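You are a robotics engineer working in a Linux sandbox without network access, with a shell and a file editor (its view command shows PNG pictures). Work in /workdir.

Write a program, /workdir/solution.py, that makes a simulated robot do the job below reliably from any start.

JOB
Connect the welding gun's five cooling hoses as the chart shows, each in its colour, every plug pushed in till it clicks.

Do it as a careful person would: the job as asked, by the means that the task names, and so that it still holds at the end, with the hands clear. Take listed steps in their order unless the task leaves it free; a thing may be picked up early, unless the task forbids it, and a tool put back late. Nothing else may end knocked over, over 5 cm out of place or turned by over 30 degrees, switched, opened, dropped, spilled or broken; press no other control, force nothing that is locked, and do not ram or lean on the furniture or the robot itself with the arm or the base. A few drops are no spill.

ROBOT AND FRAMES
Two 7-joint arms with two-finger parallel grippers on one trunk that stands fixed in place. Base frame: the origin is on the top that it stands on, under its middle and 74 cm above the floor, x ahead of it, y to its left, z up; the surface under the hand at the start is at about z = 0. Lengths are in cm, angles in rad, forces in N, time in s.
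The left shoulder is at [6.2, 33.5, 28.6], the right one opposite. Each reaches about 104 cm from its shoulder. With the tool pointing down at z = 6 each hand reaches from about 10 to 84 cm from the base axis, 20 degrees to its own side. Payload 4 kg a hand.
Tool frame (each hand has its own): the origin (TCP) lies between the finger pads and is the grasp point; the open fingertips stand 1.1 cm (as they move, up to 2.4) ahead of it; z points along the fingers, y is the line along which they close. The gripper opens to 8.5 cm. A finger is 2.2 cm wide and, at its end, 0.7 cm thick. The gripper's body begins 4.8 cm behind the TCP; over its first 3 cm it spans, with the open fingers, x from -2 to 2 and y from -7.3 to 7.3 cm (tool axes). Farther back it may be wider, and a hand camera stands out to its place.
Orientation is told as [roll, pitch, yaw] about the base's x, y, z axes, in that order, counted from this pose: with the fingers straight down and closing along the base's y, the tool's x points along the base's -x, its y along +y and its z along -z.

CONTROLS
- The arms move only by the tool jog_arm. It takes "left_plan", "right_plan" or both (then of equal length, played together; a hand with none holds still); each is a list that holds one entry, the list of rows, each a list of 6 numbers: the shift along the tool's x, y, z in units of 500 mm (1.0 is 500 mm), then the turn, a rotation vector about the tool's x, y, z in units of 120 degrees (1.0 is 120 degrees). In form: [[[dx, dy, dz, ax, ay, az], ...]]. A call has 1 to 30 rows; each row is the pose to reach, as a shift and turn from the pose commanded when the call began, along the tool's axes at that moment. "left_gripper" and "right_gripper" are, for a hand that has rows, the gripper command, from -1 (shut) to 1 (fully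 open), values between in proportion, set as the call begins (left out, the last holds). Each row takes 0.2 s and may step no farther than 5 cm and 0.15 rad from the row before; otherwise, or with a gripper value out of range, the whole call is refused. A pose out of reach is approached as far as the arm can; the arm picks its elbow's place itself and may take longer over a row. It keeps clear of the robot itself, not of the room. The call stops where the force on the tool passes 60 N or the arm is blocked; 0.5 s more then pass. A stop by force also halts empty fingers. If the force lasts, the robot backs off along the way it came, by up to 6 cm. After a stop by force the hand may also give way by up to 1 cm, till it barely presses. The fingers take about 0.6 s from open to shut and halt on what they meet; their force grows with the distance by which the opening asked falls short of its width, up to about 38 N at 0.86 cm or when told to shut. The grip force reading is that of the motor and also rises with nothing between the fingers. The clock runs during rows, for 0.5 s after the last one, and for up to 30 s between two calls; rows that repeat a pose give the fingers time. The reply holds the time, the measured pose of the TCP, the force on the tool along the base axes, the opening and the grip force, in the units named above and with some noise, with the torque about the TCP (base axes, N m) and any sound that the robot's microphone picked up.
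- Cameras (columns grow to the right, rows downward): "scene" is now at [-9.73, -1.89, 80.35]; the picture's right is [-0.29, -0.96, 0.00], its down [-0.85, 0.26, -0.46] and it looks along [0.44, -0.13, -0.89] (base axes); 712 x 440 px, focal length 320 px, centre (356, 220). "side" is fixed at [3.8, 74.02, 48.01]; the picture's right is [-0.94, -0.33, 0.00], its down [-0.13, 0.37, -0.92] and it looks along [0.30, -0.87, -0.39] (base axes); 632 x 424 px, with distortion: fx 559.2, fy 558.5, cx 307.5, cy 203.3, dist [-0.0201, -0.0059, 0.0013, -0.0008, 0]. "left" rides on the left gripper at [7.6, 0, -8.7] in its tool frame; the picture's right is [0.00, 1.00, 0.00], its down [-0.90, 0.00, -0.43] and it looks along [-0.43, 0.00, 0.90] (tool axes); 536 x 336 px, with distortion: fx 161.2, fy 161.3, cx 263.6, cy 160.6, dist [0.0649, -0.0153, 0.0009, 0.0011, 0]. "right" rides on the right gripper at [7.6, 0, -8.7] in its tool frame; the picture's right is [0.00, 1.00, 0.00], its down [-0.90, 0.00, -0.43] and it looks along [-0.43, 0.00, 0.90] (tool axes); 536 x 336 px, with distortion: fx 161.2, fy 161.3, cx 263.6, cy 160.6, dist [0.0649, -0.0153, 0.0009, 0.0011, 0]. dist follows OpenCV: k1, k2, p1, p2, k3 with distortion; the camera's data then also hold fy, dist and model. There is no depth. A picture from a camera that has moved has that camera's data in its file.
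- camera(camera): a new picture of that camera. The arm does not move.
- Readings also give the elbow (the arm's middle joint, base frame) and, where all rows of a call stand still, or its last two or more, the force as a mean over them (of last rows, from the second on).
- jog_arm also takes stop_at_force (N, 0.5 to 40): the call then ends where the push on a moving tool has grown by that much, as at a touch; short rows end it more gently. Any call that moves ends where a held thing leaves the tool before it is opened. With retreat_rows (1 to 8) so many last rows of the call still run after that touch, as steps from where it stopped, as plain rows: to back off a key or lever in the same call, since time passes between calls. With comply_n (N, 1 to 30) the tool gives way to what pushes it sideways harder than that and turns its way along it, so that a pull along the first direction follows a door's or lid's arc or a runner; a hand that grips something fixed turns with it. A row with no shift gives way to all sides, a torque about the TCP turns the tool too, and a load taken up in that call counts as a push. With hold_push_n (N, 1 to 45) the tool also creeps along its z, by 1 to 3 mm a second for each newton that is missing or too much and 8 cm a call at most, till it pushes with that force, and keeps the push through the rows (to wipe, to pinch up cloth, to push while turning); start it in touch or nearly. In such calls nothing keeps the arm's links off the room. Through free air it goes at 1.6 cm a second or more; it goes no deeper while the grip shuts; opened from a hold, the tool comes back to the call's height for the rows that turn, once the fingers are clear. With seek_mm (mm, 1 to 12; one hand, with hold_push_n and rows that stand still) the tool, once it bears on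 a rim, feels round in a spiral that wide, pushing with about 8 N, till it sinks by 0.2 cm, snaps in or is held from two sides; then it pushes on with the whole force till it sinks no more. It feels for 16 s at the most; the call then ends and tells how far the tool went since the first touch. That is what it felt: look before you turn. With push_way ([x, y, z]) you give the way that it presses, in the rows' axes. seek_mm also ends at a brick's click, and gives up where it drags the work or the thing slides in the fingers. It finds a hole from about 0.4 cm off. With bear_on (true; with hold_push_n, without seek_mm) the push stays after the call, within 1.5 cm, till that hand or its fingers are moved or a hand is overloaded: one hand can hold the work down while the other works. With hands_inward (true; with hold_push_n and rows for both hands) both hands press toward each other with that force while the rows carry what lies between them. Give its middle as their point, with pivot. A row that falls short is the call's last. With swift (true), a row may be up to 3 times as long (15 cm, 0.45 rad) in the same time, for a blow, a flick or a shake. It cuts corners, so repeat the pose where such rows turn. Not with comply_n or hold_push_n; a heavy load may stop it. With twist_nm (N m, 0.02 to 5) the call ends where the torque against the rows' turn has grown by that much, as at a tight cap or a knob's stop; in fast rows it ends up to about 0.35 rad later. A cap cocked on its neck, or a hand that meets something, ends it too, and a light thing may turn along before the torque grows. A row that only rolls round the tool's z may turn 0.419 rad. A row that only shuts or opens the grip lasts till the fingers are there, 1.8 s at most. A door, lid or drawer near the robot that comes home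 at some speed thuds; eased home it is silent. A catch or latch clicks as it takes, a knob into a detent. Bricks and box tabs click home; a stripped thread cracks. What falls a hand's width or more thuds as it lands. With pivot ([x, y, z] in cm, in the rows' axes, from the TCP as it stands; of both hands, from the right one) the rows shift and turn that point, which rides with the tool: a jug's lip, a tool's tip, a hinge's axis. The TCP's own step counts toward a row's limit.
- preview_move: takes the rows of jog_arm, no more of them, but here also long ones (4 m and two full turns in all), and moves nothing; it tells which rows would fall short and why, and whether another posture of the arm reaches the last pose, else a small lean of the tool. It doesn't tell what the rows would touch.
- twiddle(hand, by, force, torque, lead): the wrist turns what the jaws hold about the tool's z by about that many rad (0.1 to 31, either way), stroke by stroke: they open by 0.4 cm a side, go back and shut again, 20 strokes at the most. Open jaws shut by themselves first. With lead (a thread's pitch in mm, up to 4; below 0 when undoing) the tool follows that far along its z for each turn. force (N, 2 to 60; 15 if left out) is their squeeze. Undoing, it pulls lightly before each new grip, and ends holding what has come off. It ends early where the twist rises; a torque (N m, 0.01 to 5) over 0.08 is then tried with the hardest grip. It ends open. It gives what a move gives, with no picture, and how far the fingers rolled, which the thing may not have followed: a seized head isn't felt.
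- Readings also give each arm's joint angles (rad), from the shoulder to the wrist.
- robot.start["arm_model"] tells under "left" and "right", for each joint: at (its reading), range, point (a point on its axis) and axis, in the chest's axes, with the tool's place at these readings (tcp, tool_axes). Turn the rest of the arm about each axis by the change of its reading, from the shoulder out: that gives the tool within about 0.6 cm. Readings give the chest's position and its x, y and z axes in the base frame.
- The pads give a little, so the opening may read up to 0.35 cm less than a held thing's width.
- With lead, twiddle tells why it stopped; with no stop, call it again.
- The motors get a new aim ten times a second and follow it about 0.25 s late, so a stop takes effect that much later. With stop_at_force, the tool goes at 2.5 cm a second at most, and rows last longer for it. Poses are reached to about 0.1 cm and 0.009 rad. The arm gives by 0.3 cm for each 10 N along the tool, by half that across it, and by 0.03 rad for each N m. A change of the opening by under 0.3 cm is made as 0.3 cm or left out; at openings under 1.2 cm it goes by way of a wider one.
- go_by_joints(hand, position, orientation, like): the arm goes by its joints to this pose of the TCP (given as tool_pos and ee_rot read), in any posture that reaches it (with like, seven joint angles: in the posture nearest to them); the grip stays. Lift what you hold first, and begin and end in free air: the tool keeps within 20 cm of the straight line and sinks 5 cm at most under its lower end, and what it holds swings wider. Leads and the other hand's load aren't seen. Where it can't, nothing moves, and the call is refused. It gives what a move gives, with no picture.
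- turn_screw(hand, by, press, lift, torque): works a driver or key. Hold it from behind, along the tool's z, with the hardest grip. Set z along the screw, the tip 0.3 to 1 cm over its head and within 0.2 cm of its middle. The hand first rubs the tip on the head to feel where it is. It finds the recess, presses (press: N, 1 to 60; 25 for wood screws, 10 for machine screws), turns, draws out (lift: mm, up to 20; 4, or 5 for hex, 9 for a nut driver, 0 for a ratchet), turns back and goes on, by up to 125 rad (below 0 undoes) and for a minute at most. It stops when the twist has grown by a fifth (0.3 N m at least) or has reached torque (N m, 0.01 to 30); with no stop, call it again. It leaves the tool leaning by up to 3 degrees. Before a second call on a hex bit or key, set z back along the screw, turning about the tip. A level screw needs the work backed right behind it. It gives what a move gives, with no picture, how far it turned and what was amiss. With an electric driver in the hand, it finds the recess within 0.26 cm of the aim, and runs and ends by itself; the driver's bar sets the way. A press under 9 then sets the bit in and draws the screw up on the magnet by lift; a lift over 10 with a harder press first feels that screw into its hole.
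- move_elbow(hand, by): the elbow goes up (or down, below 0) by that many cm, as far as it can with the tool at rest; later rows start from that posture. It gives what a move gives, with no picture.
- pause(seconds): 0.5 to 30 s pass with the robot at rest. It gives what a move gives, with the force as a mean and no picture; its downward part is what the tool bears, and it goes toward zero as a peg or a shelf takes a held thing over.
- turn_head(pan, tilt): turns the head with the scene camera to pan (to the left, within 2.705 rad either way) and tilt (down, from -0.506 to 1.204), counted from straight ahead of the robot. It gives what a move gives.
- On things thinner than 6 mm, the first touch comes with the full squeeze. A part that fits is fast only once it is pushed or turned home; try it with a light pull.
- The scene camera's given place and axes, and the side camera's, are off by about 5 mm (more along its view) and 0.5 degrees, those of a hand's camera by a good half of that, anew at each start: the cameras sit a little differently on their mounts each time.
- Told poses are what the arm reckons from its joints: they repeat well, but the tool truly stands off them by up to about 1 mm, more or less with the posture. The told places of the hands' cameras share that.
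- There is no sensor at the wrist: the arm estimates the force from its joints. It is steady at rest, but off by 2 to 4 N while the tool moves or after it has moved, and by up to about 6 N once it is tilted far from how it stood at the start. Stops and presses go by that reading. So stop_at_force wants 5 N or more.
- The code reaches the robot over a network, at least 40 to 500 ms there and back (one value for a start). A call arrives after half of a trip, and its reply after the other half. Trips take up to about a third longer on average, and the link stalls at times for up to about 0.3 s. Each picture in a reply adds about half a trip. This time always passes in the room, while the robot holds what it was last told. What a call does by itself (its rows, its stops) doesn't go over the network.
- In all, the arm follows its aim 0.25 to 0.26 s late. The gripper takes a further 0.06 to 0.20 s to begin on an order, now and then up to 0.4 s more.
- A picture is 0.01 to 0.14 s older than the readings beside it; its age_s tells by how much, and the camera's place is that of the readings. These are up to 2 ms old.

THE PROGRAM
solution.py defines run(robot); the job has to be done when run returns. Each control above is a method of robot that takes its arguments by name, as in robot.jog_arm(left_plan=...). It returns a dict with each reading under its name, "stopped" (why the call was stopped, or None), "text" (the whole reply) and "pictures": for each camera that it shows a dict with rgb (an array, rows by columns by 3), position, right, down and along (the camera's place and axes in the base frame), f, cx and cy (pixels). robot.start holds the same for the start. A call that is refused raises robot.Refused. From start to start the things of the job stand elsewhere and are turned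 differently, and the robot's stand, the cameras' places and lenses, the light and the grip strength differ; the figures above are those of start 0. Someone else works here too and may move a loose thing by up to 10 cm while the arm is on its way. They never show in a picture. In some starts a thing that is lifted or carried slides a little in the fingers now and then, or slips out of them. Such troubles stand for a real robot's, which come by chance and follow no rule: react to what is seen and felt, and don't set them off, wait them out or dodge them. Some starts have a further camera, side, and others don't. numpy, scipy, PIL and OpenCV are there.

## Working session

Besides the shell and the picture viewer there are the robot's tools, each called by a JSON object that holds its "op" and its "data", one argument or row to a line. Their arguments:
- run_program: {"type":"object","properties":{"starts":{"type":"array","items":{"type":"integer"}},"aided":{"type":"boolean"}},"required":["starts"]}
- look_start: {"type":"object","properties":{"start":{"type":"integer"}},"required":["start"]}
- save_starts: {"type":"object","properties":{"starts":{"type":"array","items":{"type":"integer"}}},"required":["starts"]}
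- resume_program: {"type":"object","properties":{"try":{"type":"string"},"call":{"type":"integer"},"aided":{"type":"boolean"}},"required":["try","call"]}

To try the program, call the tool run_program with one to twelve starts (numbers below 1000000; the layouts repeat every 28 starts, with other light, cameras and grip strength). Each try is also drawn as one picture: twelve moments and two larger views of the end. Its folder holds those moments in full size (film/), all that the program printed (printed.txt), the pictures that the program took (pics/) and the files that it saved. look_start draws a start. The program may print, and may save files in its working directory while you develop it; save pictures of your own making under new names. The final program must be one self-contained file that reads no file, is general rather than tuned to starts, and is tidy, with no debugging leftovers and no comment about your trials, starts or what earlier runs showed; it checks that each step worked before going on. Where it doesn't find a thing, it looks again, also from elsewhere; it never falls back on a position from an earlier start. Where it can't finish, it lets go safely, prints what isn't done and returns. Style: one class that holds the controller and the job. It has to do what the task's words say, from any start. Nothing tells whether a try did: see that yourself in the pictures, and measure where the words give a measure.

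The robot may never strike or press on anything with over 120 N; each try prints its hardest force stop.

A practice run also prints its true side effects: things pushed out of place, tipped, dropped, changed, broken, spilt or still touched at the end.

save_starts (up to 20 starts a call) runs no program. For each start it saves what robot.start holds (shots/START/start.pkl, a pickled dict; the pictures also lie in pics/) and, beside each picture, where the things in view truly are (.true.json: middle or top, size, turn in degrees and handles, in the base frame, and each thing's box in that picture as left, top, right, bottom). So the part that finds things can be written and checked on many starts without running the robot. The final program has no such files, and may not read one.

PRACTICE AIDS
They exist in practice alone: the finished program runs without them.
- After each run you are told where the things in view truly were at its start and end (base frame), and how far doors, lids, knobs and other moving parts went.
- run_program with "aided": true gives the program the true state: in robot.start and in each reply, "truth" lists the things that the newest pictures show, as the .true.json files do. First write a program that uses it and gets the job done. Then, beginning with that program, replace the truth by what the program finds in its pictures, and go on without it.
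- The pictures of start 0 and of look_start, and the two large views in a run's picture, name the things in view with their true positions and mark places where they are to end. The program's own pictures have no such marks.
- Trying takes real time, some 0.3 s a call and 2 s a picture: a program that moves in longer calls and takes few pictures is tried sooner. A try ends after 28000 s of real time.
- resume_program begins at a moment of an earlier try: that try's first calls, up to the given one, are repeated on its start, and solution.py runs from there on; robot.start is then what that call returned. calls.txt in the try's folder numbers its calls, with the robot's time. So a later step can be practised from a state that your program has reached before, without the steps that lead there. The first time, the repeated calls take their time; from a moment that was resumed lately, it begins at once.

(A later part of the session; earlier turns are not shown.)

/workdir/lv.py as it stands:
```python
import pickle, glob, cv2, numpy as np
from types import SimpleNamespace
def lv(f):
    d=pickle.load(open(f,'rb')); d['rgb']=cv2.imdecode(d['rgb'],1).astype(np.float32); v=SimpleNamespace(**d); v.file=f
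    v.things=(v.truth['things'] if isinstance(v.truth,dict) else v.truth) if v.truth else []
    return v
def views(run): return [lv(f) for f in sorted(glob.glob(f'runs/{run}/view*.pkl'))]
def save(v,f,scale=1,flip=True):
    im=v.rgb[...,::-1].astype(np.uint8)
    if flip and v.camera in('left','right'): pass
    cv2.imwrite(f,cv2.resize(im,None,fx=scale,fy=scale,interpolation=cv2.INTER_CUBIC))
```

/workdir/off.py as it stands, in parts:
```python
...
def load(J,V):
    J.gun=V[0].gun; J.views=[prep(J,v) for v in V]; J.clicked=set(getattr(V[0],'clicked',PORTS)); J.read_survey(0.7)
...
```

```bash
cd /workdir; cat src/40_hoses.py; ls runs | tail -20; cat fails.sh rep.py t_plan.py
```

```text
    # --------------------------------------------------------- hoses and plugs

    def support(self, views, points, unseen=0.0):
        """From 0 to 1 for each colour: how well the pictures agree on a hose at each point."""
        total, seen = 0, 0
        for view in views:
            hues = self.hues_at(view, points)
            covered = np.minimum(hues[..., :3].sum(-1, keepdims=True), 1)
            total, seen = total + 0.45 * hues[..., :3] + 0.55 * covered, seen + hues[..., 3:]
        return (total + unseen * np.maximum(2 - seen, 0)) / np.maximum(seen, 2)

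    def cloud(self, views, points, least):
        """Those of the points that lie in a hose, and its colour's number at each."""
        misses = np.zeros(len(points))
        for view in views:
            hues = self.hues_at(view, points)
            misses += np.maximum(hues[:, 3] - 2 * hues[:, :3].sum(1), 0)
            points, misses = points[misses < 2.3], misses[misses < 2.3]
        support = self.support(views, points)
        solid = (support.max(1) > least) & (self.gun_distance(points) > 0.7)
        return points[solid], support[solid].argmax(1)

    def bench_grid(self, step, heights):
        grid = np.stack(np.meshgrid(np.arange(-self.gun[0] - 4, 8, step), np.arange(-74, 17, step), heights), -1)
        return self.from_gun(grid.reshape(-1, 3)).astype(np.float32)

    def plug_misfit(self, view, colour, at, axis, along, across):
        """How the picture differs from plugs at these poses, at spots along and across each one."""
        ray = at - view.origin
        distance = np.linalg.norm(ray, axis=-1, keepdims=True)
        cos = (ray * axis).sum(-1, keepdims=True) / distance
        sin = np.sqrt(np.maximum(1 - cos ** 2, 0.01))
        side = np.cross(ray, axis) / (distance * sin)
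        blur = 0.5 * distance / view.focal[0]
        cover = {}
        for part, (low, high, radius) in PLUG_PARTS.items():
            bulge = np.sqrt(np.maximum(radius ** 2 - across ** 2, 0)) * np.abs(cos) / sin
            inside = np.minimum(along - low, high - along) + bulge
            cover[part] = expit((radius - np.abs(across)) / blur) * expit(inside * sin / blur)
        nipple, sleeve, ferrule, hose = cover.values()
        own = np.where(cos < 0, (sleeve + (1 - sleeve) * (1 - ferrule) * hose) * (1 - nipple),
                       hose + (1 - hose) * (1 - ferrule) * sleeve)
        brass = np.where(cos < 0, nipple, nipple * (1 - sleeve))
        spots = at[..., None, :] + along[:, None] * axis[..., None, :] + across[:, None] * side[..., None, :]
        hues = self.hues_at(view, spots)
        seen, mine, yellow = hues[..., 3], hues[..., COLOURS.index(colour)], hues[..., COLOURS.index("yellow")]
        if colour == "yellow":
            shown, wanted = np.stack([mine, 0 * mine]), np.stack([np.minimum(own + 0.85 * brass, 1), 0 * mine])
        else:
            shown, wanted = np.stack([mine, yellow * (along > 1) * (np.abs(across) < 0.75)]), np.stack([own, 0.85 * brass])
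        foreign = np.clip(hues[..., :3].sum(-1) - shown.sum(0), 0, 1)
        weight = seen * sin * (1 - 0.8 * foreign)
        return (shown - wanted * seen) * weight, wanted * weight

    def plug_score(self, views, colour, at, axis, step=0.3, front=3.9):
        """From 1 down: how well the pictures show plugs at these poses, as far forward as front."""
        along, across = np.meshgrid(np.arange(-3.5, front, 1.3 * step), np.arange(-1.2, 1.21, step))
        wrong, mass = 0, 0
        for view in views:
            misfit, wanted = self.plug_misfit(view, colour, at, axis, along.ravel(), across.ravel())
            wrong += (np.where(misfit > 0, 0.6, 1) * misfit ** 2).sum((0, -1))
            mass += (wanted ** 2).sum((0, -1))
        return 1 - wrong / (mass + 1e-6) - np.exp(-mass * step ** 2 / 0.4)

    @staticmethod
    def plug(colour, at, axis, score=0.0):
        return SimpleNamespace(colour=colour, at=at, axis=axis, score=score, port=None, mate=None, course=None)

    def fit_plug(self, views, guess, step=0.3, firm=(0.3, 0.3, 0.3, 0.3, 2.0), frame=np.eye(3)):
        """The plug that fits best near a guess; firm holds its x, y, z, yaw and pitch in that frame."""
        along, across = np.meshgrid(np.arange(-2.9, 3.7, step), np.arange(-1.2, 1.21, step))
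        pointing = guess.axis @ frame
        start = np.r_[guess.at @ frame, self.heading(pointing), np.arcsin(pointing[2])]

        def poses(states):
            return states[..., :3] @ frame.T, self.direction(states[..., 3], states[..., 4]) @ frame.T

        def misfit(states):
            at, axis = poses(states)
            parts = [self.plug_misfit(view, guess.colour, at, axis, along.ravel(), across.ravel())[0]
                     for view in views]
            sunk = SLEEVE_RADIUS - at[:, 2:] + SLEEVE_HALF * np.abs(axis[:, 2:])
            return np.hstack([*np.concatenate(parts) * step / 0.3, (states - start) * firm, 4 * np.maximum(sunk, 0)])

        state, nudges = start.copy(), np.diag([0.08, 0.08, 0.08, 0.04, 0.04])
        for _ in range(14):
            errors = misfit(state + np.vstack([np.zeros(5), nudges, -nudges]))
            slopes = (errors[1:6] - errors[6:]) / 2
            change = np.linalg.solve(slopes @ slopes.T + 0.02 * np.eye(5), -slopes @ errors[0])
            state += np.clip(change, -4, 4) @ nudges
            if np.abs(change).max() < 0.05:
                break
        return self.plug(guess.colour, *poses(state), self.plug_score(views, guess.colour, *poses(state)))

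    def plug_in_port(self, name):
        """The plug that the survey shows in a port, or None."""
        shorts = np.arange(-0.3, 1.7, 0.05)
        at, axis = np.broadcast_arrays(self.at_port(name, shorts), self.direction(self.gun[2], 0))
        scores = self.plug_score(self.views, PORT_COLOUR[name], at, axis, 0.2, front=0.2)
        best = scores.argmax()
        if scores[best] < 0.5:
            return None
        plug = self.plug(PORT_COLOUR[name], at[best], axis[best], 1.0)
        plug.port, plug.short = name, shorts[best]
        return plug

    def loose_plugs(self, points, colour, most, least):
        """The plugs that the survey shows among a colour's points: thick places at which their shape fits."""
        number = COLOURS.index(colour)
        ring = self.direction(np.arange(8) * np.pi / 4, 0)
        inner, outer = (self.support(self.views, points[:, None] + radius * ring)[..., number]
                        for radius in (0.55, 1.5))
        thick = inner.mean(1) + np.minimum(inner, np.roll(inner, 4, 1)).min(1) - np.median(outer, 1)
        thick += self.support(self.views, points)[:, number] - 0.03 * points[:, 2]
        seeds = np.zeros((0, 3))
        for point in points[np.argsort(-thick)[:1500]]:
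            if len(seeds) < 20 * (most + 1) and (np.abs(seeds - point).max(1) > 0.7).all():
                seeds = np.vstack([seeds, point])
        axes = self.direction(np.arange(20) * np.pi / 10, 0)
        scores = self.plug_score(self.views, colour, *np.broadcast_arrays(seeds[:, None], axes), 0.6)
        guesses = [self.plug(colour, seed, axes[row.argmax()], row.max()) for seed, row in zip(seeds, scores)]
        fits = [self.fit_plug(self.views, guess) for guess in self.distinct(guesses, 1.0)[:3 * most + 3]]
        fits = [plug for plug in fits if plug.score > least and self.gun_distance(plug.at) > 0.6]
        return self.distinct(fits, 1.3, list(self.seated.values()))[:most + 2]

    @staticmethod
    def distinct(plugs, apart, known=()):
        """The best of each group of plugs that stand for the same one; low ones are likelier."""
        kept = list(known)
        for plug in sorted(plugs, key=lambda plug: 0.02 * plug.at[2] - plug.score):
            if all(np.linalg.norm((plug.at - other.at) * [1, 1, 0.5]) > apart for other in kept):
                kept.append(plug)
        return kept[len(known):]

    def courses(self, plug):
        """The likeliest courses of the hose from a plug to just short of its middle, and their costs."""
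        number = COLOURS.index(plug.colour)
        count = int(HOSE_LENGTH[plug.colour] / 3)
        step = HOSE_LENGTH[plug.colour] / (2 * count + 1)
        turns = np.array(list(itertools.product((0, -0.14, 0.14, -0.3, 0.3, -0.55, 0.55),
                                                (0, -0.2, 0.2, -0.45, 0.45))))
        paths = (plug.at + FERRULE_END * plug.axis)[None, None]
        heading = np.array([[self.heading(-plug.axis), -np.arcsin(plug.axis[2])]])
        cost = np.zeros(1)
        for _ in range(count):
            heading = (heading[:, None] + turns).reshape(-1, 2)
            parent = np.repeat(np.arange(len(paths)), len(turns))
            stride = step * self.direction(*heading.T)
            ends = paths[parent, -1] + stride
            shown = self.support(self.views, np.stack([ends, ends - stride / 2]), unseen=0.5)[..., number]
            cost = (cost[:, None] + BEND_COST * (turns ** 2).sum(1)).ravel() + 2 * ((1 - shown) ** 2).sum(0)
            cost += 8 * np.maximum(HOSE_RADIUS - ends[:, 2], 0) ** 2 + 0.01 * ends[:, 2]
            best = self.varied(cost, ends, heading[:, 0])
            paths, heading, cost = np.hstack([paths[parent[best]], ends[best, None]]), heading[best], cost[best]
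        return SimpleNamespace(paths=paths, cost=cost, step=step)

    @staticmethod
    def varied(cost, ends, yaw):
        """The cheap courses to go on with, without too many that end at the same place."""
        order = np.argsort(cost)
        fine = np.floor(np.column_stack([ends / 0.45, yaw / 0.35])) @ [1e9, 1e6, 1e3, 1]
        order = order[np.sort(np.unique(fine[order], return_index=True)[1])]
        coarse = np.floor(ends[order, :2] / 2.0) @ [1e3, 1]
        grouped = np.argsort(coarse, kind="stable")
        rank = np.arange(len(order)) - np.searchsorted(coarse[grouped], coarse[grouped])
        return order[grouped][np.argsort(cost[order[grouped]] + 1.2 * rank)[:300]]

    def join(self, one, other):
        """The cost of the best hose made of the half courses from two plugs, and those two halves."""
        gap = other.paths[None, :, -1] - one.paths[:, None, -1]
        span = np.linalg.norm(gap, axis=-1) + 1e-6
        out, back = (self.unit(half.paths[:, -1] - half.paths[:, -2]) for half in (one, other))
        bends = 2 * (2 - (gap * (out[:, None] - back)).sum(-1) / span)
        cost = one.cost[:, None] + other.cost + BEND_COST * bends + ((span - one.step) / 0.5) ** 2
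        first, second = np.unravel_index(cost.argmin(), cost.shape)
        middle = (one.paths[first, -1] + other.paths[second, -1]) / 2
        return cost.min(), (np.vstack([one.paths[first], middle]), np.vstack([other.paths[second], middle]))

    def pair_up(self, ends, count):
        """Makes that many hoses of one colour's plugs and gives back the plugs that are real."""
        halves = [self.courses(plug) for plug in ends]
        complete = [{left, right} for _, left, right in CHART]
        trust = 40 if sum(bool(plug.port) for plug in ends) > 2 else 8
        gains, routes = {}, {}
        for pair in itertools.combinations(range(len(ends)), 2):
            cost, routes[pair] = self.join(*(halves[end] for end in pair))
            gains[pair] = 50 - cost + sum(10 if ends[end].port else 30 * (ends[end].score - 1) for end in pair)
            gains[pair] += trust * ({ends[end].port for end in pair} in complete)
        choices = [pairs for size in range(count + 1) for pairs in itertools.combinations(gains, size)
                   if len(set(sum(pairs, ()))) == 2 * size]
        for plug, half in zip(ends, halves):
            plug.course = half.paths[half.cost.argmin()]
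        for pair in max(choices, key=lambda pairs: sum(gains[pair] for pair in pairs)):
            one, other = (ends[end] for end in pair)
            one.mate, other.mate = other, one
            one.course, other.course = routes[pair]
        kept = [plug for plug in ends if plug.mate or plug.port]
        lone = [plug for plug in ends if not (plug.mate or plug.port) and plug.score > 0.8]
        return (kept + lone)[:2 * count]

    def outline(self, plug):
        """A plug and its half of the hose as balls: x, y, z, radius."""
        along = np.array([2.6, 1.9, 1.0, 0.5, 0.0, -0.5, -1.0, -1.8])
        radii = np.where(np.abs(along) < SLEEVE_HALF, SLEEVE_RADIUS, HOSE_RADIUS)
        marks = np.arange(len(plug.course))
        hose = [np.interp(np.arange(0, marks[-1], 0.34), marks, values) for values in plug.course.T]
        return np.vstack([np.column_stack([plug.at + along[:, None] * plug.axis, radii]),
                          np.column_stack([*hose, np.full_like(hose[0], HOSE_RADIUS)])])

    def read_survey(self, least):
        """Finds the plugs, the hoses and all that is in the fingers' way in the survey's pictures."""
        self.seated = {name: plug for name in PORTS if (plug := self.plug_in_port(name))}
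        self.clicked &= {name for name, plug in self.seated.items() if plug.short < 0.35}
        points, colours = self.cloud(self.views, self.bench_grid(0.4, np.arange(0.8, 11.5, 0.4)), 0.6)
        self.plugs = []
        for number, colour in enumerate(COLOURS):
            count = list(PORT_COLOUR.values()).count(colour)
            ends = [plug for plug in self.seated.values() if plug.colour == colour]
            if len(ends) < count and (colours == number).any():
                ends += self.loose_plugs(points[colours == number], colour, count - len(ends), least)
            self.plugs += self.pair_up(ends, count // 2)
        lying = self.cloud(self.views, self.bench_grid(0.25, HOSE_RADIUS), 0.8)[0]
        for balls in map(self.outline, self.plugs):
            lying = lying[(cdist(lying[:, :2], balls[:, :2]) - balls[:, 3]).min(1) > 0.35]
        self.untraced = np.column_stack([lying, np.full(len(lying), 0.2)])

    def choose_outlooks(self):
        """For each hand, stances whose pictures together fix a hose well, wherever and however it lies."""
        points = np.vstack([self.bench_grid(6.0, (1.0, 6.0)), *[self.at_port(name, np.arange(2)) for name in PORTS]])
        points = points[self.room_distance(points) > 0]
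        options = {}
        for hand in HANDS:
            x, y, z, yaw, lean, roll = self.chance.uniform((18, -8, 28, -0.3, -0.2, -0.2),
                                                           (self.gun[0] - 2, 40, 35, 1.7, 0.35, 0.2), (900, 6)).T
            cameras = np.column_stack([x, self.gun[1] - 24 + SIDE[hand] * y, z])
            stances = self.looking_from(cameras, np.column_stack([SIDE[hand] * yaw, lean, roll]))
            wrists = self.arm_to(hand, stances) + self.shoulder[hand]
            usable = (self.reach_margin(hand, stances) > 3) & (self.clearance(stances) > 3)
            stances = stances[usable & (wrists[:, 0] > WRIST_LINE) & (stances[:, 2] > TRAVEL_HEIGHT)]
            rays, seen = self.sight(stances, points)
            across = self.unit(np.cross(rays[:, :, None], np.eye(3)[:2]))
            across *= (seen / np.linalg.norm(rays, axis=-1))[..., None, None]
            options[hand] = stances, across[..., None] * across[..., None, :]
        known, outlooks = np.eye(3) / 4000, {hand: [] for hand in HANDS}
        for hand in HANDS * SURVEY_PICTURES:
            stances, gains = options[hand]
            best = (np.linalg.det(known + gains) ** -0.5 @ [1, 2]).sum(1).argmin()
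            known = known + gains[best]
            outlooks[hand].append(stances[best])
        return outlooks

    def survey(self, again):
        """Looks the bench over; again adds pictures from other places to those of the last survey."""
        if again or not self.outlooks:
            self.outlooks = self.choose_outlooks()
        self.views = self.views[-2 * SURVEY_PICTURES:] if again else []
        for hand in sorted(HANDS, key=lambda hand: SIDE[hand] * (self.stance(hand)[1] - self.gun[1] + 22)):
            self.views += self.look_from(hand, self.outlooks[hand])
        self.read_survey(0.55 if again else 0.7)
009_start3
009_start6
010_start3
010_start6
011_start0
011_start3
011_start5
011_start6
012_start1
012_start10
012_start11
012_start12
012_start13
012_start2
012_start4
012_start5
012_start6
012_start7
012_start8
012_start9
for f in "$@"; do echo "## $f"; awk '/^PLAN/{p=$0} /^GLIDE FAILED|^OTHER/{print substr(p,1,70); print prev; print $0} {prev=$0}' runs/$f/log.txt | sed 's/hand out of reach, approached as far as the arm can//; s/ F \[[^]]*\] gap [0-9.]*//' | cut -c1-220; done
def rep(p,a,b):
    p='src/'+p; s=open(p).read(); assert s.count(a)==1,(p,a,s.count(a)); open(p,'w').write(s.replace(a,b))
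def between(p,a,b,new):
    p='src/'+p; s=open(p).read(); i=s.index(a); j=s.index(b,i) if b else len(s); open(p,'w').write(s[:i]+new+s[j:])
from off import *
import time
ims=[]
for run in sys.argv[1:]:
    only=None
    if ':' in run: run,only=run.split(':'); only=only.split(',')
    for tag,V in surveys(run).items():
        if only and tag[6:] not in only: continue
        J=job(); t0=time.time(); load(J,V); t1=time.time(); plan=J.next_plan()
        print(run,tag,'%.1f %.1f'%(t1-t0,time.time()-t1),report(J),'|',plan and (plan.port,plan.hand,'shift' if plan.spot is not None else '',plan.stance[2:],plan.gap,plan.width,round(float(plan.cost),1)))
        im=top(J,plan); cv2.putText(im,run+tag,(300,470),0,0.6,(255,255,255),1); ims.append(im)
ims=ims[:6]
if len(ims)%2: ims.append(0*ims[0])
cv2.imwrite('v/a.png',np.vstack([np.hstack(ims[i:i+2]) for i in range(0,len(ims),2)]))
```

```bash
cd /workdir; for s in 1 4 12; do echo "#### $s"; head -12 runs/012_start$s/log.txt | cut -c1-220; done; python3 -c "
import pickle,glob
for f in sorted(glob.glob('shots/*/start.pkl'),key=lambda f:int(f.split('/')[1])):
    d=pickle.load(open(f,'rb')); print(f.split('/')[1], d['left_tool_pos'], d['left_joint angles'], d['right_tool_pos'], d['right_joint angles'])
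"
```

```text
#### 1
  6.4 l n=15 st [32.2, -5.73, 13.9, -1.6, -0.01, -0.0] F [-0.6, -0.1, -0.4] gap 2.48 q [0.9, 0.5, -0.1, 1.6, 0.1, 1.0, 0.6] 
  11.7 l n=23 st [29.09, 13.27, 14.23, 0.9, 0.25, -0.01] F [0.7, 0.4, -1.1] gap 2.48 q [1.4, 0.3, 0.5, 2.2, 0.2, 0.8, -1.9] 
  14.1 l n=9 st [32.28, 3.07, 13.92, 1.6, 0.0, 0.0] F [-0.4, 1.1, -1.2] gap 2.48 q [1.2, 0.4, 0.5, 1.9, -0.3, 0.9, -2.2] 
  17.4 l n=13 st [34.91, 32.07, 21.87, 0.5, -0.05, 0.02] F [-0.8, -0.5, -1.2] gap 2.48 q [0.6, 0.1, 0.7, 2.0, -0.1, 1.1, -0.4] 
  21.9 r n=19 st [32.2, -18.84, 13.89, 1.6, -0.0, -0.0] F [-2.8, 2.4, 2.8] gap 2.35 q [2.8, -0.3, 2.1, 2.2, 0.3, 0.8, 0.8] 
  25.8 r n=16 st [30.33, -32.26, 16.97, -0.01, -0.1, -0.01] F [0.5, 1.2, 1.9] gap 2.35 q [2.4, -0.1, 2.4, 2.2, 0.1, 1.0, -0.1] 
  29.7 r n=16 st [29.05, -39.61, 14.33, -0.9, 0.13, -0.15] F [-0.3, 1.8, 1.5] gap 2.35 q [2.4, -0.1, 2.5, 2.4, 0.4, 0.8, -1.1] 
  32.1 r n=9 st [32.26, -28.63, 13.98, -1.6, 0.0, -0.0] F [-1.7, 1.0, 0.9] gap 2.35 q [2.6, -0.1, 2.4, 2.3, 0.1, 0.8, -1.8] 
  36.1 r n=6 st [33.67, -40.12, 20.18, -1.59, 0.29, -0.12] F [-0.7, 1.7, 2.2] gap 2.35 q [2.6, -0.2, 2.5, 2.1, 0.4, 1.1, -1.9] 
  39.0 r n=11 st [37.97, -47.9, 21.64, -0.74, 0.01, 0.07] F [-0.9, 0.7, 0.5] gap 2.35 q [1.9, -0.2, 2.3, 1.9, 0.1, 1.0, -0.3] 
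  41.8 r n=11 st [36.42, -16.84, 24.14, -0.08, -0.12, -0.03] F [0.6, 2.6, 1.1] gap 2.35 q [2.7, -0.4, 2.1, 1.8, 0.3, 1.3, -0.8] 
  43.7 r n=6 st [38.14, -19.41, 22.35, -0.56, -0.13, 0.01] F [-0.7, 2.1, 0.6] gap 2.35 q [2.6, -0.3, 2.2, 1.8, 0.2, 1.2, -1.1] 
#### 4
  5.3 r n=20 st [35.51, -30.85, 30.44, 1.95, 0.04, 0.13] F [-1.3, 1.8, -1.4] gap 2.38 q [2.0, -0.3, 1.7, 1.7, 0.2, 1.5, 1.6] 
  10.0 r n=20 st [35.22, -32.7, 26.22, 0.69, -0.08, 0.06] F [-0.5, 1.6, 1.5] gap 2.38 q [2.1, -0.1, 2.0, 1.9, 0.1, 1.3, 0.6] 
  14.5 r n=19 st [35.08, -34.34, 21.96, -0.5, -0.05, -0.02] F [-2.2, 0.2, -1.4] gap 2.38 q [2.2, -0.1, 2.2, 2.0, 0.1, 1.1, -0.5] 
  18.8 l n=15 st [34.2, -6.19, 13.83, -1.6, -0.0, -0.0] F [-0.3, 0.8, -0.4] gap 2.41 q [1.1, 0.6, 0.3, 1.6, -0.2, 1.0, 0.8] 
  24.6 l n=23 st [31.15, 12.65, 14.38, 0.9, 0.25, 0.0] F [-0.6, 0.9, -1.2] gap 2.41 q [1.8, 0.4, 1.1, 2.1, -0.2, 0.8, -1.5] 
  27.4 l n=9 st [34.26, 2.65, 13.91, 1.6, -0.0, -0.0] F [2.4, 1.9, -1.1] gap 2.41 q [1.5, 0.6, 1.1, 1.9, -0.6, 1.1, -1.8] 
  30.9 l n=13 st [35.05, 32.02, 22.04, 0.5, -0.05, 0.03] F [0.9, 1.1, -0.8] gap 2.41 q [1.1, 0.1, 1.1, 2.0, -0.1, 1.1, -0.4] 
  33.3 r n=8 st [31.03, -40.26, 14.42, -0.9, 0.16, -0.1] F [0.2, 0.5, -0.2] gap 2.38 q [2.2, -0.1, 2.3, 2.4, 0.4, 0.7, -1.1] 
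  36.1 r n=9 st [34.28, -29.08, 13.85, -1.6, 0.0, 0.0] F [-0.3, 0.2, -1.2] gap 2.38 q [2.5, -0.2, 2.3, 2.2, 0.2, 0.8, -1.9] 
  39.9 r n=14 st [34.27, -24.05, 17.01, 0.06, 0.0, 0.0] F [-0.7, -0.1, -1.2] gap 2.38 q [2.4, -0.3, 1.9, 2.2, 0.3, 0.9, -0.6] 
  43.2 r n=13 st [34.16, -19.34, 13.91, 1.6, -0.0, 0.0] F [-0.5, 0.6, 0.9] gap 2.38 q [2.5, -0.6, 1.7, 2.2, 0.8, 1.0, 0.3] 
  49.0 r n=14 st [35.27, -49.18, 22.08, 0.25, 0.26, 0.16] F [1.8, 3.1, -1.2] gap 2.38 q [1.2, -0.7, 1.4, 2.0, 0.5, 1.1, 0.2] 
#### 12
  4.7 r n=18 st [36.69, -28.41, 32.03, 2.01, 0.03, 0.1] F [0.6, 0.8, 0.8] gap 2.4 q [2.1, -0.2, 1.7, 1.7, 0.2, 1.5, 1.6] 
  8.8 r n=18 st [35.83, -30.07, 27.26, 0.82, -0.07, 0.07] F [1.1, 0.7, 0.9] gap 2.4 q [2.2, -0.1, 2.0, 1.8, 0.1, 1.3, 0.6] 
  12.8 r n=17 st [35.02, -32.02, 22.02, -0.5, -0.05, -0.03] F [1.5, 0.5, 1.5] gap 2.4 q [2.3, -0.1, 2.3, 2.0, 0.1, 1.1, -0.6] 
  17.0 l n=15 st [22.32, -0.31, 13.92, -1.59, -0.0, -0.0] F [-2.3, -1.2, 0.5] gap 2.44 q [1.1, 0.3, -0.0, 2.0, 0.0, 0.8, 0.5] 
  21.3 l n=18 st [20.37, 11.32, 16.91, -0.04, 0.04, 0.07] F [-0.2, -1.4, -0.2] gap 2.44 q [1.2, 0.1, 0.1, 2.2, 0.1, 0.9, -1.1] 
  25.3 l n=17 st [19.12, 18.41, 14.43, 0.91, 0.18, 0.11] F [-0.3, -0.8, -1.2] gap 2.44 q [1.2, 0.1, 0.2, 2.3, 0.1, 0.9, -2.0] 
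  28.0 l n=10 st [22.23, 8.46, 13.94, 1.61, -0.0, -0.0] F [-1.5, -1.1, -0.4] gap 2.44 q [1.3, 0.2, 0.3, 2.2, -0.1, 0.8, -2.5] 
  32.5 l n=19 st [35.04, 32.06, 21.95, 0.5, -0.05, 0.03] F [-1.3, -0.6, -0.8] gap 2.44 q [0.6, 0.1, 0.6, 2.0, -0.0, 1.1, -0.5] 
  37.1 r n=20 st [22.55, -23.28, 13.93, -1.6, 0.08, -0.13] F [1.3, 1.7, 1.4] gap 2.4 q [2.6, -0.1, 2.0, 2.4, 0.2, 0.9, -2.3] 
  40.4 r n=13 st [19.6, -34.33, 14.37, -0.89, 0.13, -0.38] F [-0.5, 0.2, 2.2] gap 2.4 q [2.4, -0.2, 1.9, 2.4, 0.4, 1.0, -1.7] 
  45.3 r n=21 st [21.24, -22.97, 16.96, 0.47, -0.18, -0.26] F [-0.3, -0.2, 1.2] gap 2.4 q [2.8, -0.5, 1.5, 2.3, 0.5, 1.3, -1.1] 
  49.9 r n=20 st [22.47, -13.43, 13.85, 1.62, -0.0, 0.0] F [0.5, -0.7, 0.8] gap 2.4 q [2.9, -0.9, 1.3, 2.3, 0.9, 1.3, -0.5] 
0 [36.61, 8.54, 34.44] [0.429, 0.209, -0.304, 1.513, 0.063, 1.429, 2.405] [32.0, -19.83, 39.99] [0.592, -0.058, 0.117, 1.618, 0.007, 1.581, 2.669]
1 [53.97, 6.13, 34.78] [0.353, 0.623, -0.36, 0.892, 0.208, 1.656, 2.512] [38.98, -37.83, 35.08] [1.847, -0.627, 1.255, 1.689, 0.595, 1.656, 2.539]
2 [45.75, -4.69, 40.73] [0.798, 0.623, 0.113, 0.658, -0.07, 1.862, 2.417] [40.42, -46.15, 39.47] [0.457, 0.169, 1.012, 1.463, -0.143, 1.587, -2.595]
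3 [36.64, 8.39, 36.52] [0.387, 0.213, -0.368, 1.445, 0.077, 1.497, 2.389] [40.92, -20.98, 36.48] [-0.583, 0.356, -1.283, 1.501, 0.34, 1.538, 2.447]
4 [45.92, -2.6, 39.59] [0.745, 0.571, 0.045, 0.791, -0.026, 1.78, 2.429] [35.76, -29.02, 37.03] [1.943, -0.529, 1.157, 1.712, 0.482, 1.649, 2.34]
5 [45.31, -7.9, 36.25] [0.836, 0.656, 0.087, 0.745, -0.056, 1.74, 2.365] [44.6, -50.31, 35.83] [0.056, 0.29, 0.672, 1.401, -0.18, 1.511, -2.534]
6 [36.03, 10.8, 38.12] [0.332, 0.162, -0.37, 1.456, 0.059, 1.536, 2.443] [32.34, -19.19, 40.28] [0.532, -0.042, 0.052, 1.595, 0.002, 1.59, 2.662]
7 [54.1, -5.55, 28.21] [0.565, 0.824, -0.33, 0.721, 0.241, 1.623, 2.36] [40.49, -47.88, 39.71] [0.124, 0.154, 0.653, 1.428, -0.094, 1.59, -2.62]
8 [45.61, -5.52, 39.68] [0.817, 0.63, 0.133, 0.681, -0.082, 1.834, 2.412] [39.89, -54.7, 31.11] [-0.173, 0.243, 0.518, 1.592, -0.124, 1.34, -2.435]
9 [36.44, 9.25, 38.75] [0.38, 0.19, -0.353, 1.4, 0.066, 1.562, 2.414] [45.3, -29.97, 31.97] [-0.792, 0.555, -1.419, 1.555, 0.55, 1.504, 2.503]
10 [45.73, -4.75, 38.25] [0.815, 0.604, 0.145, 0.777, -0.084, 1.765, 2.429] [43.81, -44.87, 36.63] [0.48, 0.279, 1.07, 1.471, -0.244, 1.534, -2.559]
11 [45.92, -2.21, 39.78] [0.644, 0.574, -0.183, 0.789, 0.101, 1.785, 2.365] [32.53, -32.5, 40.76] [1.6, -0.449, 0.984, 1.669, 0.374, 1.721, 2.534]
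12 [54.27, 2.47, 32.85] [0.475, 0.67, -0.213, 0.845, 0.131, 1.637, 2.508] [37.42, -26.76, 38.92] [2.056, -0.478, 1.258, 1.609, 0.457, 1.677, 2.36]
13 [37.0, 7.14, 39.09] [0.459, 0.23, -0.311, 1.339, 0.07, 1.583, 2.379] [39.57, -23.57, 37.53] [-0.777, 0.447, -1.581, 1.525, 0.449, 1.614, 2.356]
```

```bash
cd /workdir; grep -v '^  ' runs/012_start6/log.txt | grep -v '^aim\|^grip' | cut -c1-210
```

```text
== survey0 t=81 view7 r0.94[-16.8, 7.8, 1.0] r0.93[-25.6, -50.3, 0.9] r0.93[-28.3, 7.2, 1.0] r0.92[-17.8, -50.1, 0.8] b0.95[-10.2, -48.7, 0.9] b0.92[-20.9, 3.5, 1.0] b0.92[-14.1, -1.9, 1.0] b0.83[-28.4, -42.4, 
PLAN connectG right [ -5.08 -28.46   0.67] [-1.43  0.29  0.16] cost 3.7 2.4 1.6 
push G True True
== survey1 t=165 view21 r0.93[-28.3, 7.2, 1.0] r0.93[-25.6, -50.3, 0.9] r0.92[-17.8, -50.1, 0.9] r0.91[-16.8, 7.8, 1.0] b0.95[-10.2, -48.8, 0.8] b0.92[-20.9, 3.5, 1.0] b0.92[-14.8, -2.0, 1.0] b0.83[-28.4, -42.5
PLAN shiftF left [-11.71  -3.68   0.1 ] [-2.03  0.    0.  ] cost 3.8 2.4 0.76 ('spot', array([-7.86, -2.27,  0.5 ]), array([-2.03, -0.18,  0.  ]))
== survey2 t=233 view31 r0.94[-25.6, -50.3, 0.9] r0.93[-28.3, 7.2, 1.0] r0.93[-17.8, -50.1, 0.8] r0.92[-16.8, 7.8, 1.0] b0.94[-10.2, -48.7, 0.8] b0.92[-20.9, 3.5, 1.0] b0.89[-15.6, -2.1, 1.0] b0.83[-28.4, -42.4
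PLAN shiftF left [-13.13  -3.19   0.1 ] [1.39 0.   0.  ] cost 6.3 1.5 0.76 ('spot', array([-7.67, -6.46,  0.42]), array([0.79, 0.11, 0.  ]))
GLIDE FAILED left [35.33, 15.33, 0.1, 1.39, 0.0, 0.0] stopped in row 3 (left hand): the force on the tool changed by as much as was asked; the commanded pose now lies on the row's line, as far along as the tool
TROUBLE something is in the way of the fingers
== survey3 t=291 view42 r0.94[-28.3, 7.2, 1.0] r0.93[-25.6, -50.3, 0.9] r0.92[-17.8, -50.1, 0.8] r0.92[-16.9, 7.8, 1.0] b0.95[-10.2, -48.6, 0.8] b0.92[-20.9, 3.5, 1.0] b0.87[-16.2, -2.0, 0.9] b0.83[-28.4, -42.5
PLAN shiftF right [-13.3  -23.74   4.08] [2.14 0.   0.  ] cost 10.0 2.4 0.76 ('spot', array([-11.06, -21.85,   4.06]), array([1.76, 0.  , 0.  ]))
== survey4 t=355 view52 r0.93[-25.6, -50.3, 0.9] r0.93[-28.3, 7.2, 1.0] r0.93[-16.9, 7.8, 1.0] r0.92[-17.8, -50.1, 0.8] b0.94[-10.2, -48.6, 0.9] b0.92[-20.9, 3.5, 1.0] b0.86[-16.2, -2.1, 0.9] b0.84[-28.4, -42.5
PLAN shiftF right [-15.23 -21.39   2.49] [1.63 0.   0.  ] cost 8.1 2.4 0.76 ('spot', array([-18.63, -26.37,   2.43]), array([2.35, 0.  , 0.  ]))
== survey5 t=425 view62 r0.93[-25.7, -50.3, 0.9] r0.92[-17.8, -50.1, 0.8] r0.93[-28.5, 7.2, 1.0] r0.92[-16.9, 7.7, 1.0] b0.94[-10.2, -48.7, 0.8] b0.92[-20.8, 3.5, 1.0] b0.86[-16.2, -2.1, 0.9] b0.82[-28.2, -42.5
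PLAN shiftF right [-23.52 -19.69   1.42] [2.07 0.   0.  ] cost 5.9 2.4 0.76 ('spot', array([-22.27, -19.93,   0.63]), array([1.7, 0. , 0. ]))
== survey6 t=493 view72 r0.93[-28.4, 7.2, 1.0] r0.93[-25.7, -50.3, 0.9] r0.92[-17.8, -50.1, 0.8] r0.91[-16.9, 7.8, 1.0] b0.94[-10.2, -48.6, 0.8] b0.92[-21.0, 3.5, 1.0] b0.86[-16.2, -2.1, 0.9] b0.82[-28.4, -42.4
PLAN connectJ right [-10.2  -48.47   0.44] [-1.49  0.31  0.  ] cost 0.3 2.4 1.6 
push J True True
== survey7 t=576 view86 r0.93[-25.7, -50.3, 0.9] r0.93[-28.4, 7.2, 1.0] r0.93[-16.9, 7.8, 1.0] r0.92[-17.8, -50.1, 0.8] J b0.91[-21.0, 3.5, 1.0] b0.86[-15.8, -4.7, 1.0] b0.83[-28.4, -42.4, 1.1] G y0.94[-23.5, -
PLAN shiftD left [-15.17  -2.07   0.1 ] [-1.81  0.    0.  ] cost 6.4 1.5 0.76 ('spot', array([-8.74, -6.98,  0.46]), array([-2.41, -0.15,  0.  ]))
== survey8 t=643 view96 r0.93[-25.7, -50.4, 0.9] r0.93[-28.4, 7.2, 1.0] r0.92[-17.8, -50.1, 0.8]!lone r0.93[-16.9, 7.8, 1.0]!lone J b0.91[-21.0, 3.5, 1.0] b0.89[-15.4, -6.1, 1.0] b0.83[-28.4, -42.4, 1.1] G y0.9
PLAN shiftD left [-14.71  -3.48   0.1 ] [1.31 0.   0.  ] cost 5.4 2.4 0.76 ('spot', array([-11.61,   0.09,   0.45]), array([1.76, 0.13, 0.  ]))
== survey9 t=704 view106 r0.93[-25.7, -50.4, 0.9] r0.93[-28.4, 7.2, 1.0] r0.93[-17.7, -50.2, 0.9] r0.93[-16.9, 7.8, 1.0] J b0.92[-12.1, -2.8, 0.8] b0.91[-21.0, 3.5, 0.9] b0.84[-28.4, -42.5, 1.0] G y0.94[-23.5, 
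PLAN shiftD left [-12.35  -4.26   0.32] [ 1.38 -0.2   0.  ] cost 3.7 2.4 1.6 ('spot', array([-13.57,  -9.02,   0.46]), array([ 0.78, -0.15,  0.  ]))
== survey10 t=767 view116 r0.93[-28.4, 7.2, 1.0] r0.93[-25.7, -50.3, 0.9] r0.92[-17.7, -50.2, 0.9] r0.92[-16.9, 7.7, 1.0] J b0.92[-21.0, 3.5, 1.0] b0.89[-15.7, -6.2, 1.0] b0.82[-28.4, -42.4, 1.2] G y0.94[-23.5,
PLAN shiftD left [-15.13  -3.63   0.1 ] [1.35 0.   0.  ] cost 5.1 1.5 0.76 ('spot', array([-10.69,  -3.7 ,   0.47]), array([1.2 , 0.15, 0.  ]))
== survey11 t=830 view126 r0.93[-28.4, 7.2, 1.0] r0.93[-25.7, -50.3, 1.0] r0.93[-16.9, 7.7, 1.0] r0.92[-17.7, -50.2, 0.9] J b0.93[-11.8, -6.1, 0.9] b0.92[-21.0, 3.5, 1.0] b0.82[-28.4, -42.4, 1.2]!0.5 G y0.93[-2
PLAN connectD left [-11.91  -6.3    0.37] [1.18 0.2  0.  ] cost 0.2 2.4 1.6 
push D True True
== survey12 t=911 view140 r0.93[-25.7, -50.3, 1.0] r0.93[-28.4, 7.2, 1.0] r0.92[-17.7, -50.2, 0.8] r0.92[-16.9, 7.8, 1.0] D J b0.92[-21.0, 3.5, 1.0] b0.82[-28.4, -42.4, 1.2] G y0.93[-23.5, -12.3, 0.9]
PLAN connectB left [-16.92   7.63   0.47] [1.52 0.26 0.  ] cost 0.4 2.4 1.6 
push B True True
== survey13 t=991 view154 B r0.93[-28.4, 7.2, 1.0] r0.93[-25.7, -50.3, 0.9] r0.92[-17.0, -50.3, 0.9] D J b0.92[-21.0, 3.5, 0.9] b0.83[-28.4, -42.4, 1.2] G y0.94[-23.5, -12.2, 0.9]
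PLAN connectK right [-17.12 -50.06   0.37] [-1.24  0.13 -0.08] cost 2.5 2.4 1.6 
push K True True
== survey14 t=1075 view168 B K r0.93[-28.4, 7.2, 1.0] r0.93[-25.7, -50.4, 0.9] D J b0.93[-21.0, 3.5, 1.0] b0.82[-28.4, -42.4, 1.2]!0.5 G y0.94[-23.5, -12.3, 0.9]
PLAN connectC left [-21.03   3.41   0.5 ] [1.33 0.37 0.  ] cost 1.1 2.4 1.6 
push C True True
== survey15 t=1156 view182 B K r0.94[-26.3, 7.6, 1.0] r0.94[-26.3, -48.2, 0.9] C D J b0.86[-28.9, -39.8, 1.3]!0.5 G y0.93[-23.4, -10.9, 1.0]
PLAN shiftE left [-29.87 -42.32   0.1 ] [1.2 0.  0. ] cost 7.2 2.4 0.76 ('spot', array([-37.72, -36.69,   0.5 ]), array([ 0.9 , -0.18,  0.  ]))
== survey16 t=1220 view192 B K r0.93[-37.0, -43.3, 1.0] r0.93[-23.0, 10.2, 1.0] C D J b0.77[-35.9, -34.7, 1.3]!0.5 G y0.91[-23.5, -10.7, 0.9]
PLAN shiftE left [-37.64 -36.68   0.1 ] [0.85 0.   0.  ] cost 6.6 2.4 0.76 ('spot', array([-41.  , -33.12,   0.63]), array([ 0.7 , -0.31,  0.  ]))
== survey17 t=1283 view202 B K r0.93[-20.4, 11.2, 1.0] r0.92[-41.9, -39.6, 1.1] C D J b0.73[-38.5, -31.7, 1.8]!1.1 G y0.89[-23.5, -10.8, 1.1]
PLAN connectE left [-37.91 -31.49   1.62] [-2.8  -0.19  0.  ] cost 4.9 2.4 1.6 
TROUBLE the fingers do not hold what they should
== survey18 t=1349 view214 B K r0.93[-20.4, 11.3, 1.0] r0.92[-41.8, -39.7, 1.0] C D J b0.80[-38.8, -31.9, 1.7]!0.9 G y0.89[-23.5, -10.8, 1.1]
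PLAN shiftE right [-35.53 -29.54   2.37] [ 0.68 -0.4   0.  ] cost 6.7 2.4 0.76 ('spot', array([-30.92, -32.75,   1.57]), array([ 1.1, -0.4,  0. ]))
TROUBLE the fingers do not hold what they should
== survey19 t=1400 view225 B K r0.93[-20.4, 11.3, 1.0] r0.92[-41.8, -39.7, 1.0] C D J b0.77[-38.7, -31.8, 1.6]!0.8 G y0.89[-23.5, -10.8, 1.1]
PLAN shiftE left [-40.57 -32.86   0.1 ] [-2.62  0.    0.  ] cost 7.4 1.5 0.76 ('spot', array([-34.08, -37.93,   0.97]), array([-2.17,  0.65,  0.  ]))
GLIDE FAILED left [7.93, -14.37, 0.1, -2.62, 0.0, 0.0] stopped in row 3 (left hand): the force on the tool changed by as much as was asked; the commanded pose now lies on the row's line, as far along as the too
TROUBLE something is in the way of the fingers
== survey20 t=1462 view236 B K r0.93[-20.4, 11.3, 1.0] r0.92[-41.7, -39.8, 1.1] C D J b0.75[-38.7, -31.8, 1.6]!0.8 G y0.89[-23.5, -10.9, 1.1]
PLAN connectA left [-20.38  11.13   0.43] [1.64 0.27 0.  ] cost 1.9 2.4 1.6 
push A True True
== survey21 t=1546 view250 A B K r0.93[-41.3, -38.0, 1.0] C!lone D J G y0.88[-24.4, -9.9, 1.2] !MISS b[-38.8, -30.3, 0.8]
PLAN connectH left [-41.29 -37.93   0.5 ] [-2.04  0.32  0.  ] cost 2.9 2.4 1.6 
push H True True
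== survey22 t=1633 view264 A B H K C D J b0.94[-21.7, -39.4, 0.9] G y0.95[-24.3, -10.8, 0.9]
```

```bash
cd /workdir; ls runs/012_start6 | grep -v view; ls runs/012_start6/film; cat runs/012_start6/printed.txt | head -30; cat show.py off.py; python3 t_plan.py 012_start6:0,1,2,6,10,17 2>&1 | cut -c1-300
```

```text
calls.txt
film
film.png
log.txt
pics
printed.txt
solution.py
00_0s.png
01_52s.png
02_94s.png
03_160s.png
04_233s.png
05_390s.png
06_547s.png
07_796s.png
08_934s.png
09_1150s.png
10_1347s.png
11_1641s.png
Port F: something is in the way of the fingers.
Port E: the fingers do not hold what they should.
Port E: the fingers do not hold what they should.
Port E: something is in the way of the fingers.
Not done: F-G, C-E
import sys; from lv import *
# show.py out cols scale run n n n ...
out,cols,scale,run=sys.argv[1],int(sys.argv[2]),float(sys.argv[3]),sys.argv[4]
ims=[]
for n in sys.argv[5:]:
    if ':' in n: run,n=n.split(':')
    v=lv(f'runs/{run}/view{int(n):03d}.pkl')
    im=cv2.resize(v.rgb[...,::-1].astype(np.uint8),None,fx=scale,fy=scale,interpolation=cv2.INTER_CUBIC)
    cv2.putText(im,f'{n} {v.camera} {v.tag}',(4,14),0,0.5,(0,255,0),1); ims.append(im)
H=max(i.shape[0] for i in ims);W=max(i.shape[1] for i in ims)
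M=np.zeros(((len(ims)+cols-1)//cols*H,cols*W,3),np.uint8)
for k,i in enumerate(ims): M[k//cols*H:k//cols*H+i.shape[0],k%cols*W:k%cols*W+i.shape[1]]=i
cv2.imwrite(out,M)
import glob,sys
from lv import *
src=''.join(open(f).read() for f in sorted(glob.glob('src/*.py')))
G={}; exec(compile(src,'all','exec'),G); globals().update({k:v for k,v in G.items() if not k.startswith('__')})
import pickle
np.set_printoptions(precision=2,suppress=True,linewidth=200)
class FakeRobot: start=pickle.load(open('shots/0/start.pkl','rb'))
def job(): return HoseJob(FakeRobot())
def prep(J,v):
    v.free=np.ones(v.rgb.shape[:2],np.float32)
    if getattr(v,'grey',None): J.grey.update(v.grey)
    if v.camera in HANDS:
        o,a=v.origin,v.axes; J.place(v,np.zeros(6)); J.hide_fingers(v,v.gap/2); v.origin,v.axes=o,a
        if hasattr(v,'now'): J.now.update(v.now); J.hide_hand(v,OTHER[v.camera])
    return v
def true_plugs(views):
    H={}
    for v in views:
        for t in v.things: H[(t['name'],tuple(np.round(t['centre'],0)))]=t
    T=list(H.values()); plugs=[]
    for t in T:
        if 'hose plug' in t['name']:
            col=t['name'].split()[0]; c=np.array(t['centre'])
            if any(np.linalg.norm(p.centre-c)<0.5 for p in plugs): continue
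            ks=[(abs(np.linalg.norm(np.array(k)-c)-2.4),i,np.array(k)) for i,h in enumerate(T) if h['name']==col+' cooling hose' for k in h['corners']]
            if not ks: continue
            best=min(ks,key=lambda x:x[0])
            a=c-best[2]; a/=np.linalg.norm(a)
            plugs.append(SimpleNamespace(colour=col,centre=c,at=c-0.4*a,axis=a,hose=best[1],res=best[0],t=t))
    return plugs
def surveys(run):
    S={}
    for v in views(run):
        if v.tag.startswith('survey'): S.setdefault(v.tag,[]).append(v)
    return S
def load(J,V):
    J.gun=V[0].gun; J.views=[prep(J,v) for v in V]; J.clicked=set(getattr(V[0],'clicked',PORTS)); J.read_survey(0.7)
def report(J):
    T=true_plugs(J.views); out=[]
    for p in J.plugs: p.true=min((t for t in T if t.colour==p.colour),key=lambda t:np.linalg.norm(t.at-p.at),default=None)
    for p in J.plugs:
        e=np.linalg.norm(p.true.at-p.at) if p.true else 0
        flag=('!%.1f%s'%(e,J.to_gun(p.at).round(1)) if e>0.45 else '')+('' if p.mate else '!lone')+('!pair' if p.mate and p.true and p.true.hose!=p.mate.true.hose else '')
        out.append((p.port+('' if p.port in J.clicked else '(%.2f)'%p.short) if p.port else '%s%.2f'%(p.colour[0],p.score))+flag)
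    return ' '.join(out+['!MISS %s%s'%(t.colour[0],J.to_gun(t.at).round(1)) for t in T if not any(p.true is t for p in J.plugs)])
def top(J,plan=None,S=10):
    im=np.full((S*48,S*90,3),60,np.uint8); col={'red':(0,0,255),'blue':(255,120,0),'yellow':(0,220,220)}
    px=lambda p:tuple(np.int32((np.array([18,6])-J.to_gun(np.asarray(p)[:3])[[1,0]])*S).tolist())
    for lo,hi,*_ in GUN_BLOCKS: cv2.rectangle(im,px(J.from_gun(lo)),px(J.from_gun(hi)),(120,120,120),-1)
    for b in J.untraced: cv2.circle(im,px(b),2,(170,170,170),-1)
    B=[(b,p.colour) for p in J.plugs for b in J.outline(p)]
    for b,c in sorted(B,key=lambda x:x[0][2]): cv2.circle(im,px(b),int(b[3]*S*0.8),tuple(np.clip(np.array(col[c])*0.7+min(b[2],9)*16,0,255).tolist()),-1)
    for t in true_plugs(J.views): cv2.line(im,px(t.at),px(t.at+3*t.axis),(255,255,255),1)
    if plan:
        for st,c in ((plan.stance,(0,255,0)),(plan.spot,(255,0,255))):
            if st is None: continue
            tcp,ax=J.pose_of(st)
            for s in(1,-1): cv2.polylines(im,[np.array([px(tcp+ax@[x,s*y,2.4]) for x,y in np.array(((-1.1,0),(1.1,0),(1.1,.7),(-1.1,.7)))+[0,plan.gap/2]])],True,c,1)
        if plan.spot is not None:
            laid,turns=J.layings(plan.plug); k=np.linalg.norm(J.free_end(plan.plug)[:-1]-plan.stance[:3],axis=1).argmin()
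            b=(np.linalg.norm(laid[:,k,:2]-plan.spot[:2],axis=1)+9*abs(turns[:,k]+plan.stance[3]-plan.spot[3])).argmin(); cv2.polylines(im,[np.array([px(p) for p in laid[b]])],False,(255,0,255),1)
        cv2.putText(im,'%s %s %.1f'%(plan.port,plan.hand,plan.cost),(5,S*47),0,0.6,(0,255,0),1)
    return im
012_start6 survey0 6.5 0.2 r0.94 r0.93 r0.93 r0.92 b0.95 b0.92 b0.92 b0.83 y0.96 y0.95 | ('G', 'right', '', array([ 0.67, -1.43,  0.29,  0.16]), 2.4, 1.6, 3.7)
012_start6 survey1 6.3 1.6 r0.93 r0.93 r0.92 r0.91 b0.95 b0.92 b0.92 b0.83 G y0.95 | ('F', 'left', 'shift', array([ 0.1 , -2.03,  0.  ,  0.  ]), 2.4, 0.76, 3.8)
012_start6 survey2 6.2 1.7 r0.94 r0.93 r0.93 r0.92 b0.94 b0.92 b0.89 b0.83 G y0.94 | ('F', 'left', 'shift', array([0.1 , 1.39, 0.  , 0.  ]), 1.5, 0.76, 6.1)
012_start6 survey6 5.9 0.1 r0.93 r0.93 r0.92 r0.91 b0.94 b0.92 b0.86 b0.82 G y0.94 | ('F', 'right', '', array([0.82, 1.74, 0.31, 0.24]), 2.4, 1.6, 9.5)
012_start6 survey10 5.5 1.6 r0.93 r0.93 r0.92 r0.92 J b0.92 b0.89 b0.82 G y0.94 | ('F', 'left', 'shift', array([ 0.22, -1.23,  0.  ,  0.  ]), 2.4, 0.76, 5.4)
012_start6 survey17 4.6 1.7 B K r0.93 r0.92 C D J b0.73!1.1[-38.5 -31.7   1.8] G y0.89 | ('F', 'left', 'shift', array([ 0.1 , -1.21,  0.  ,  0.  ]), 2.4, 0.76, 3.5)
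```

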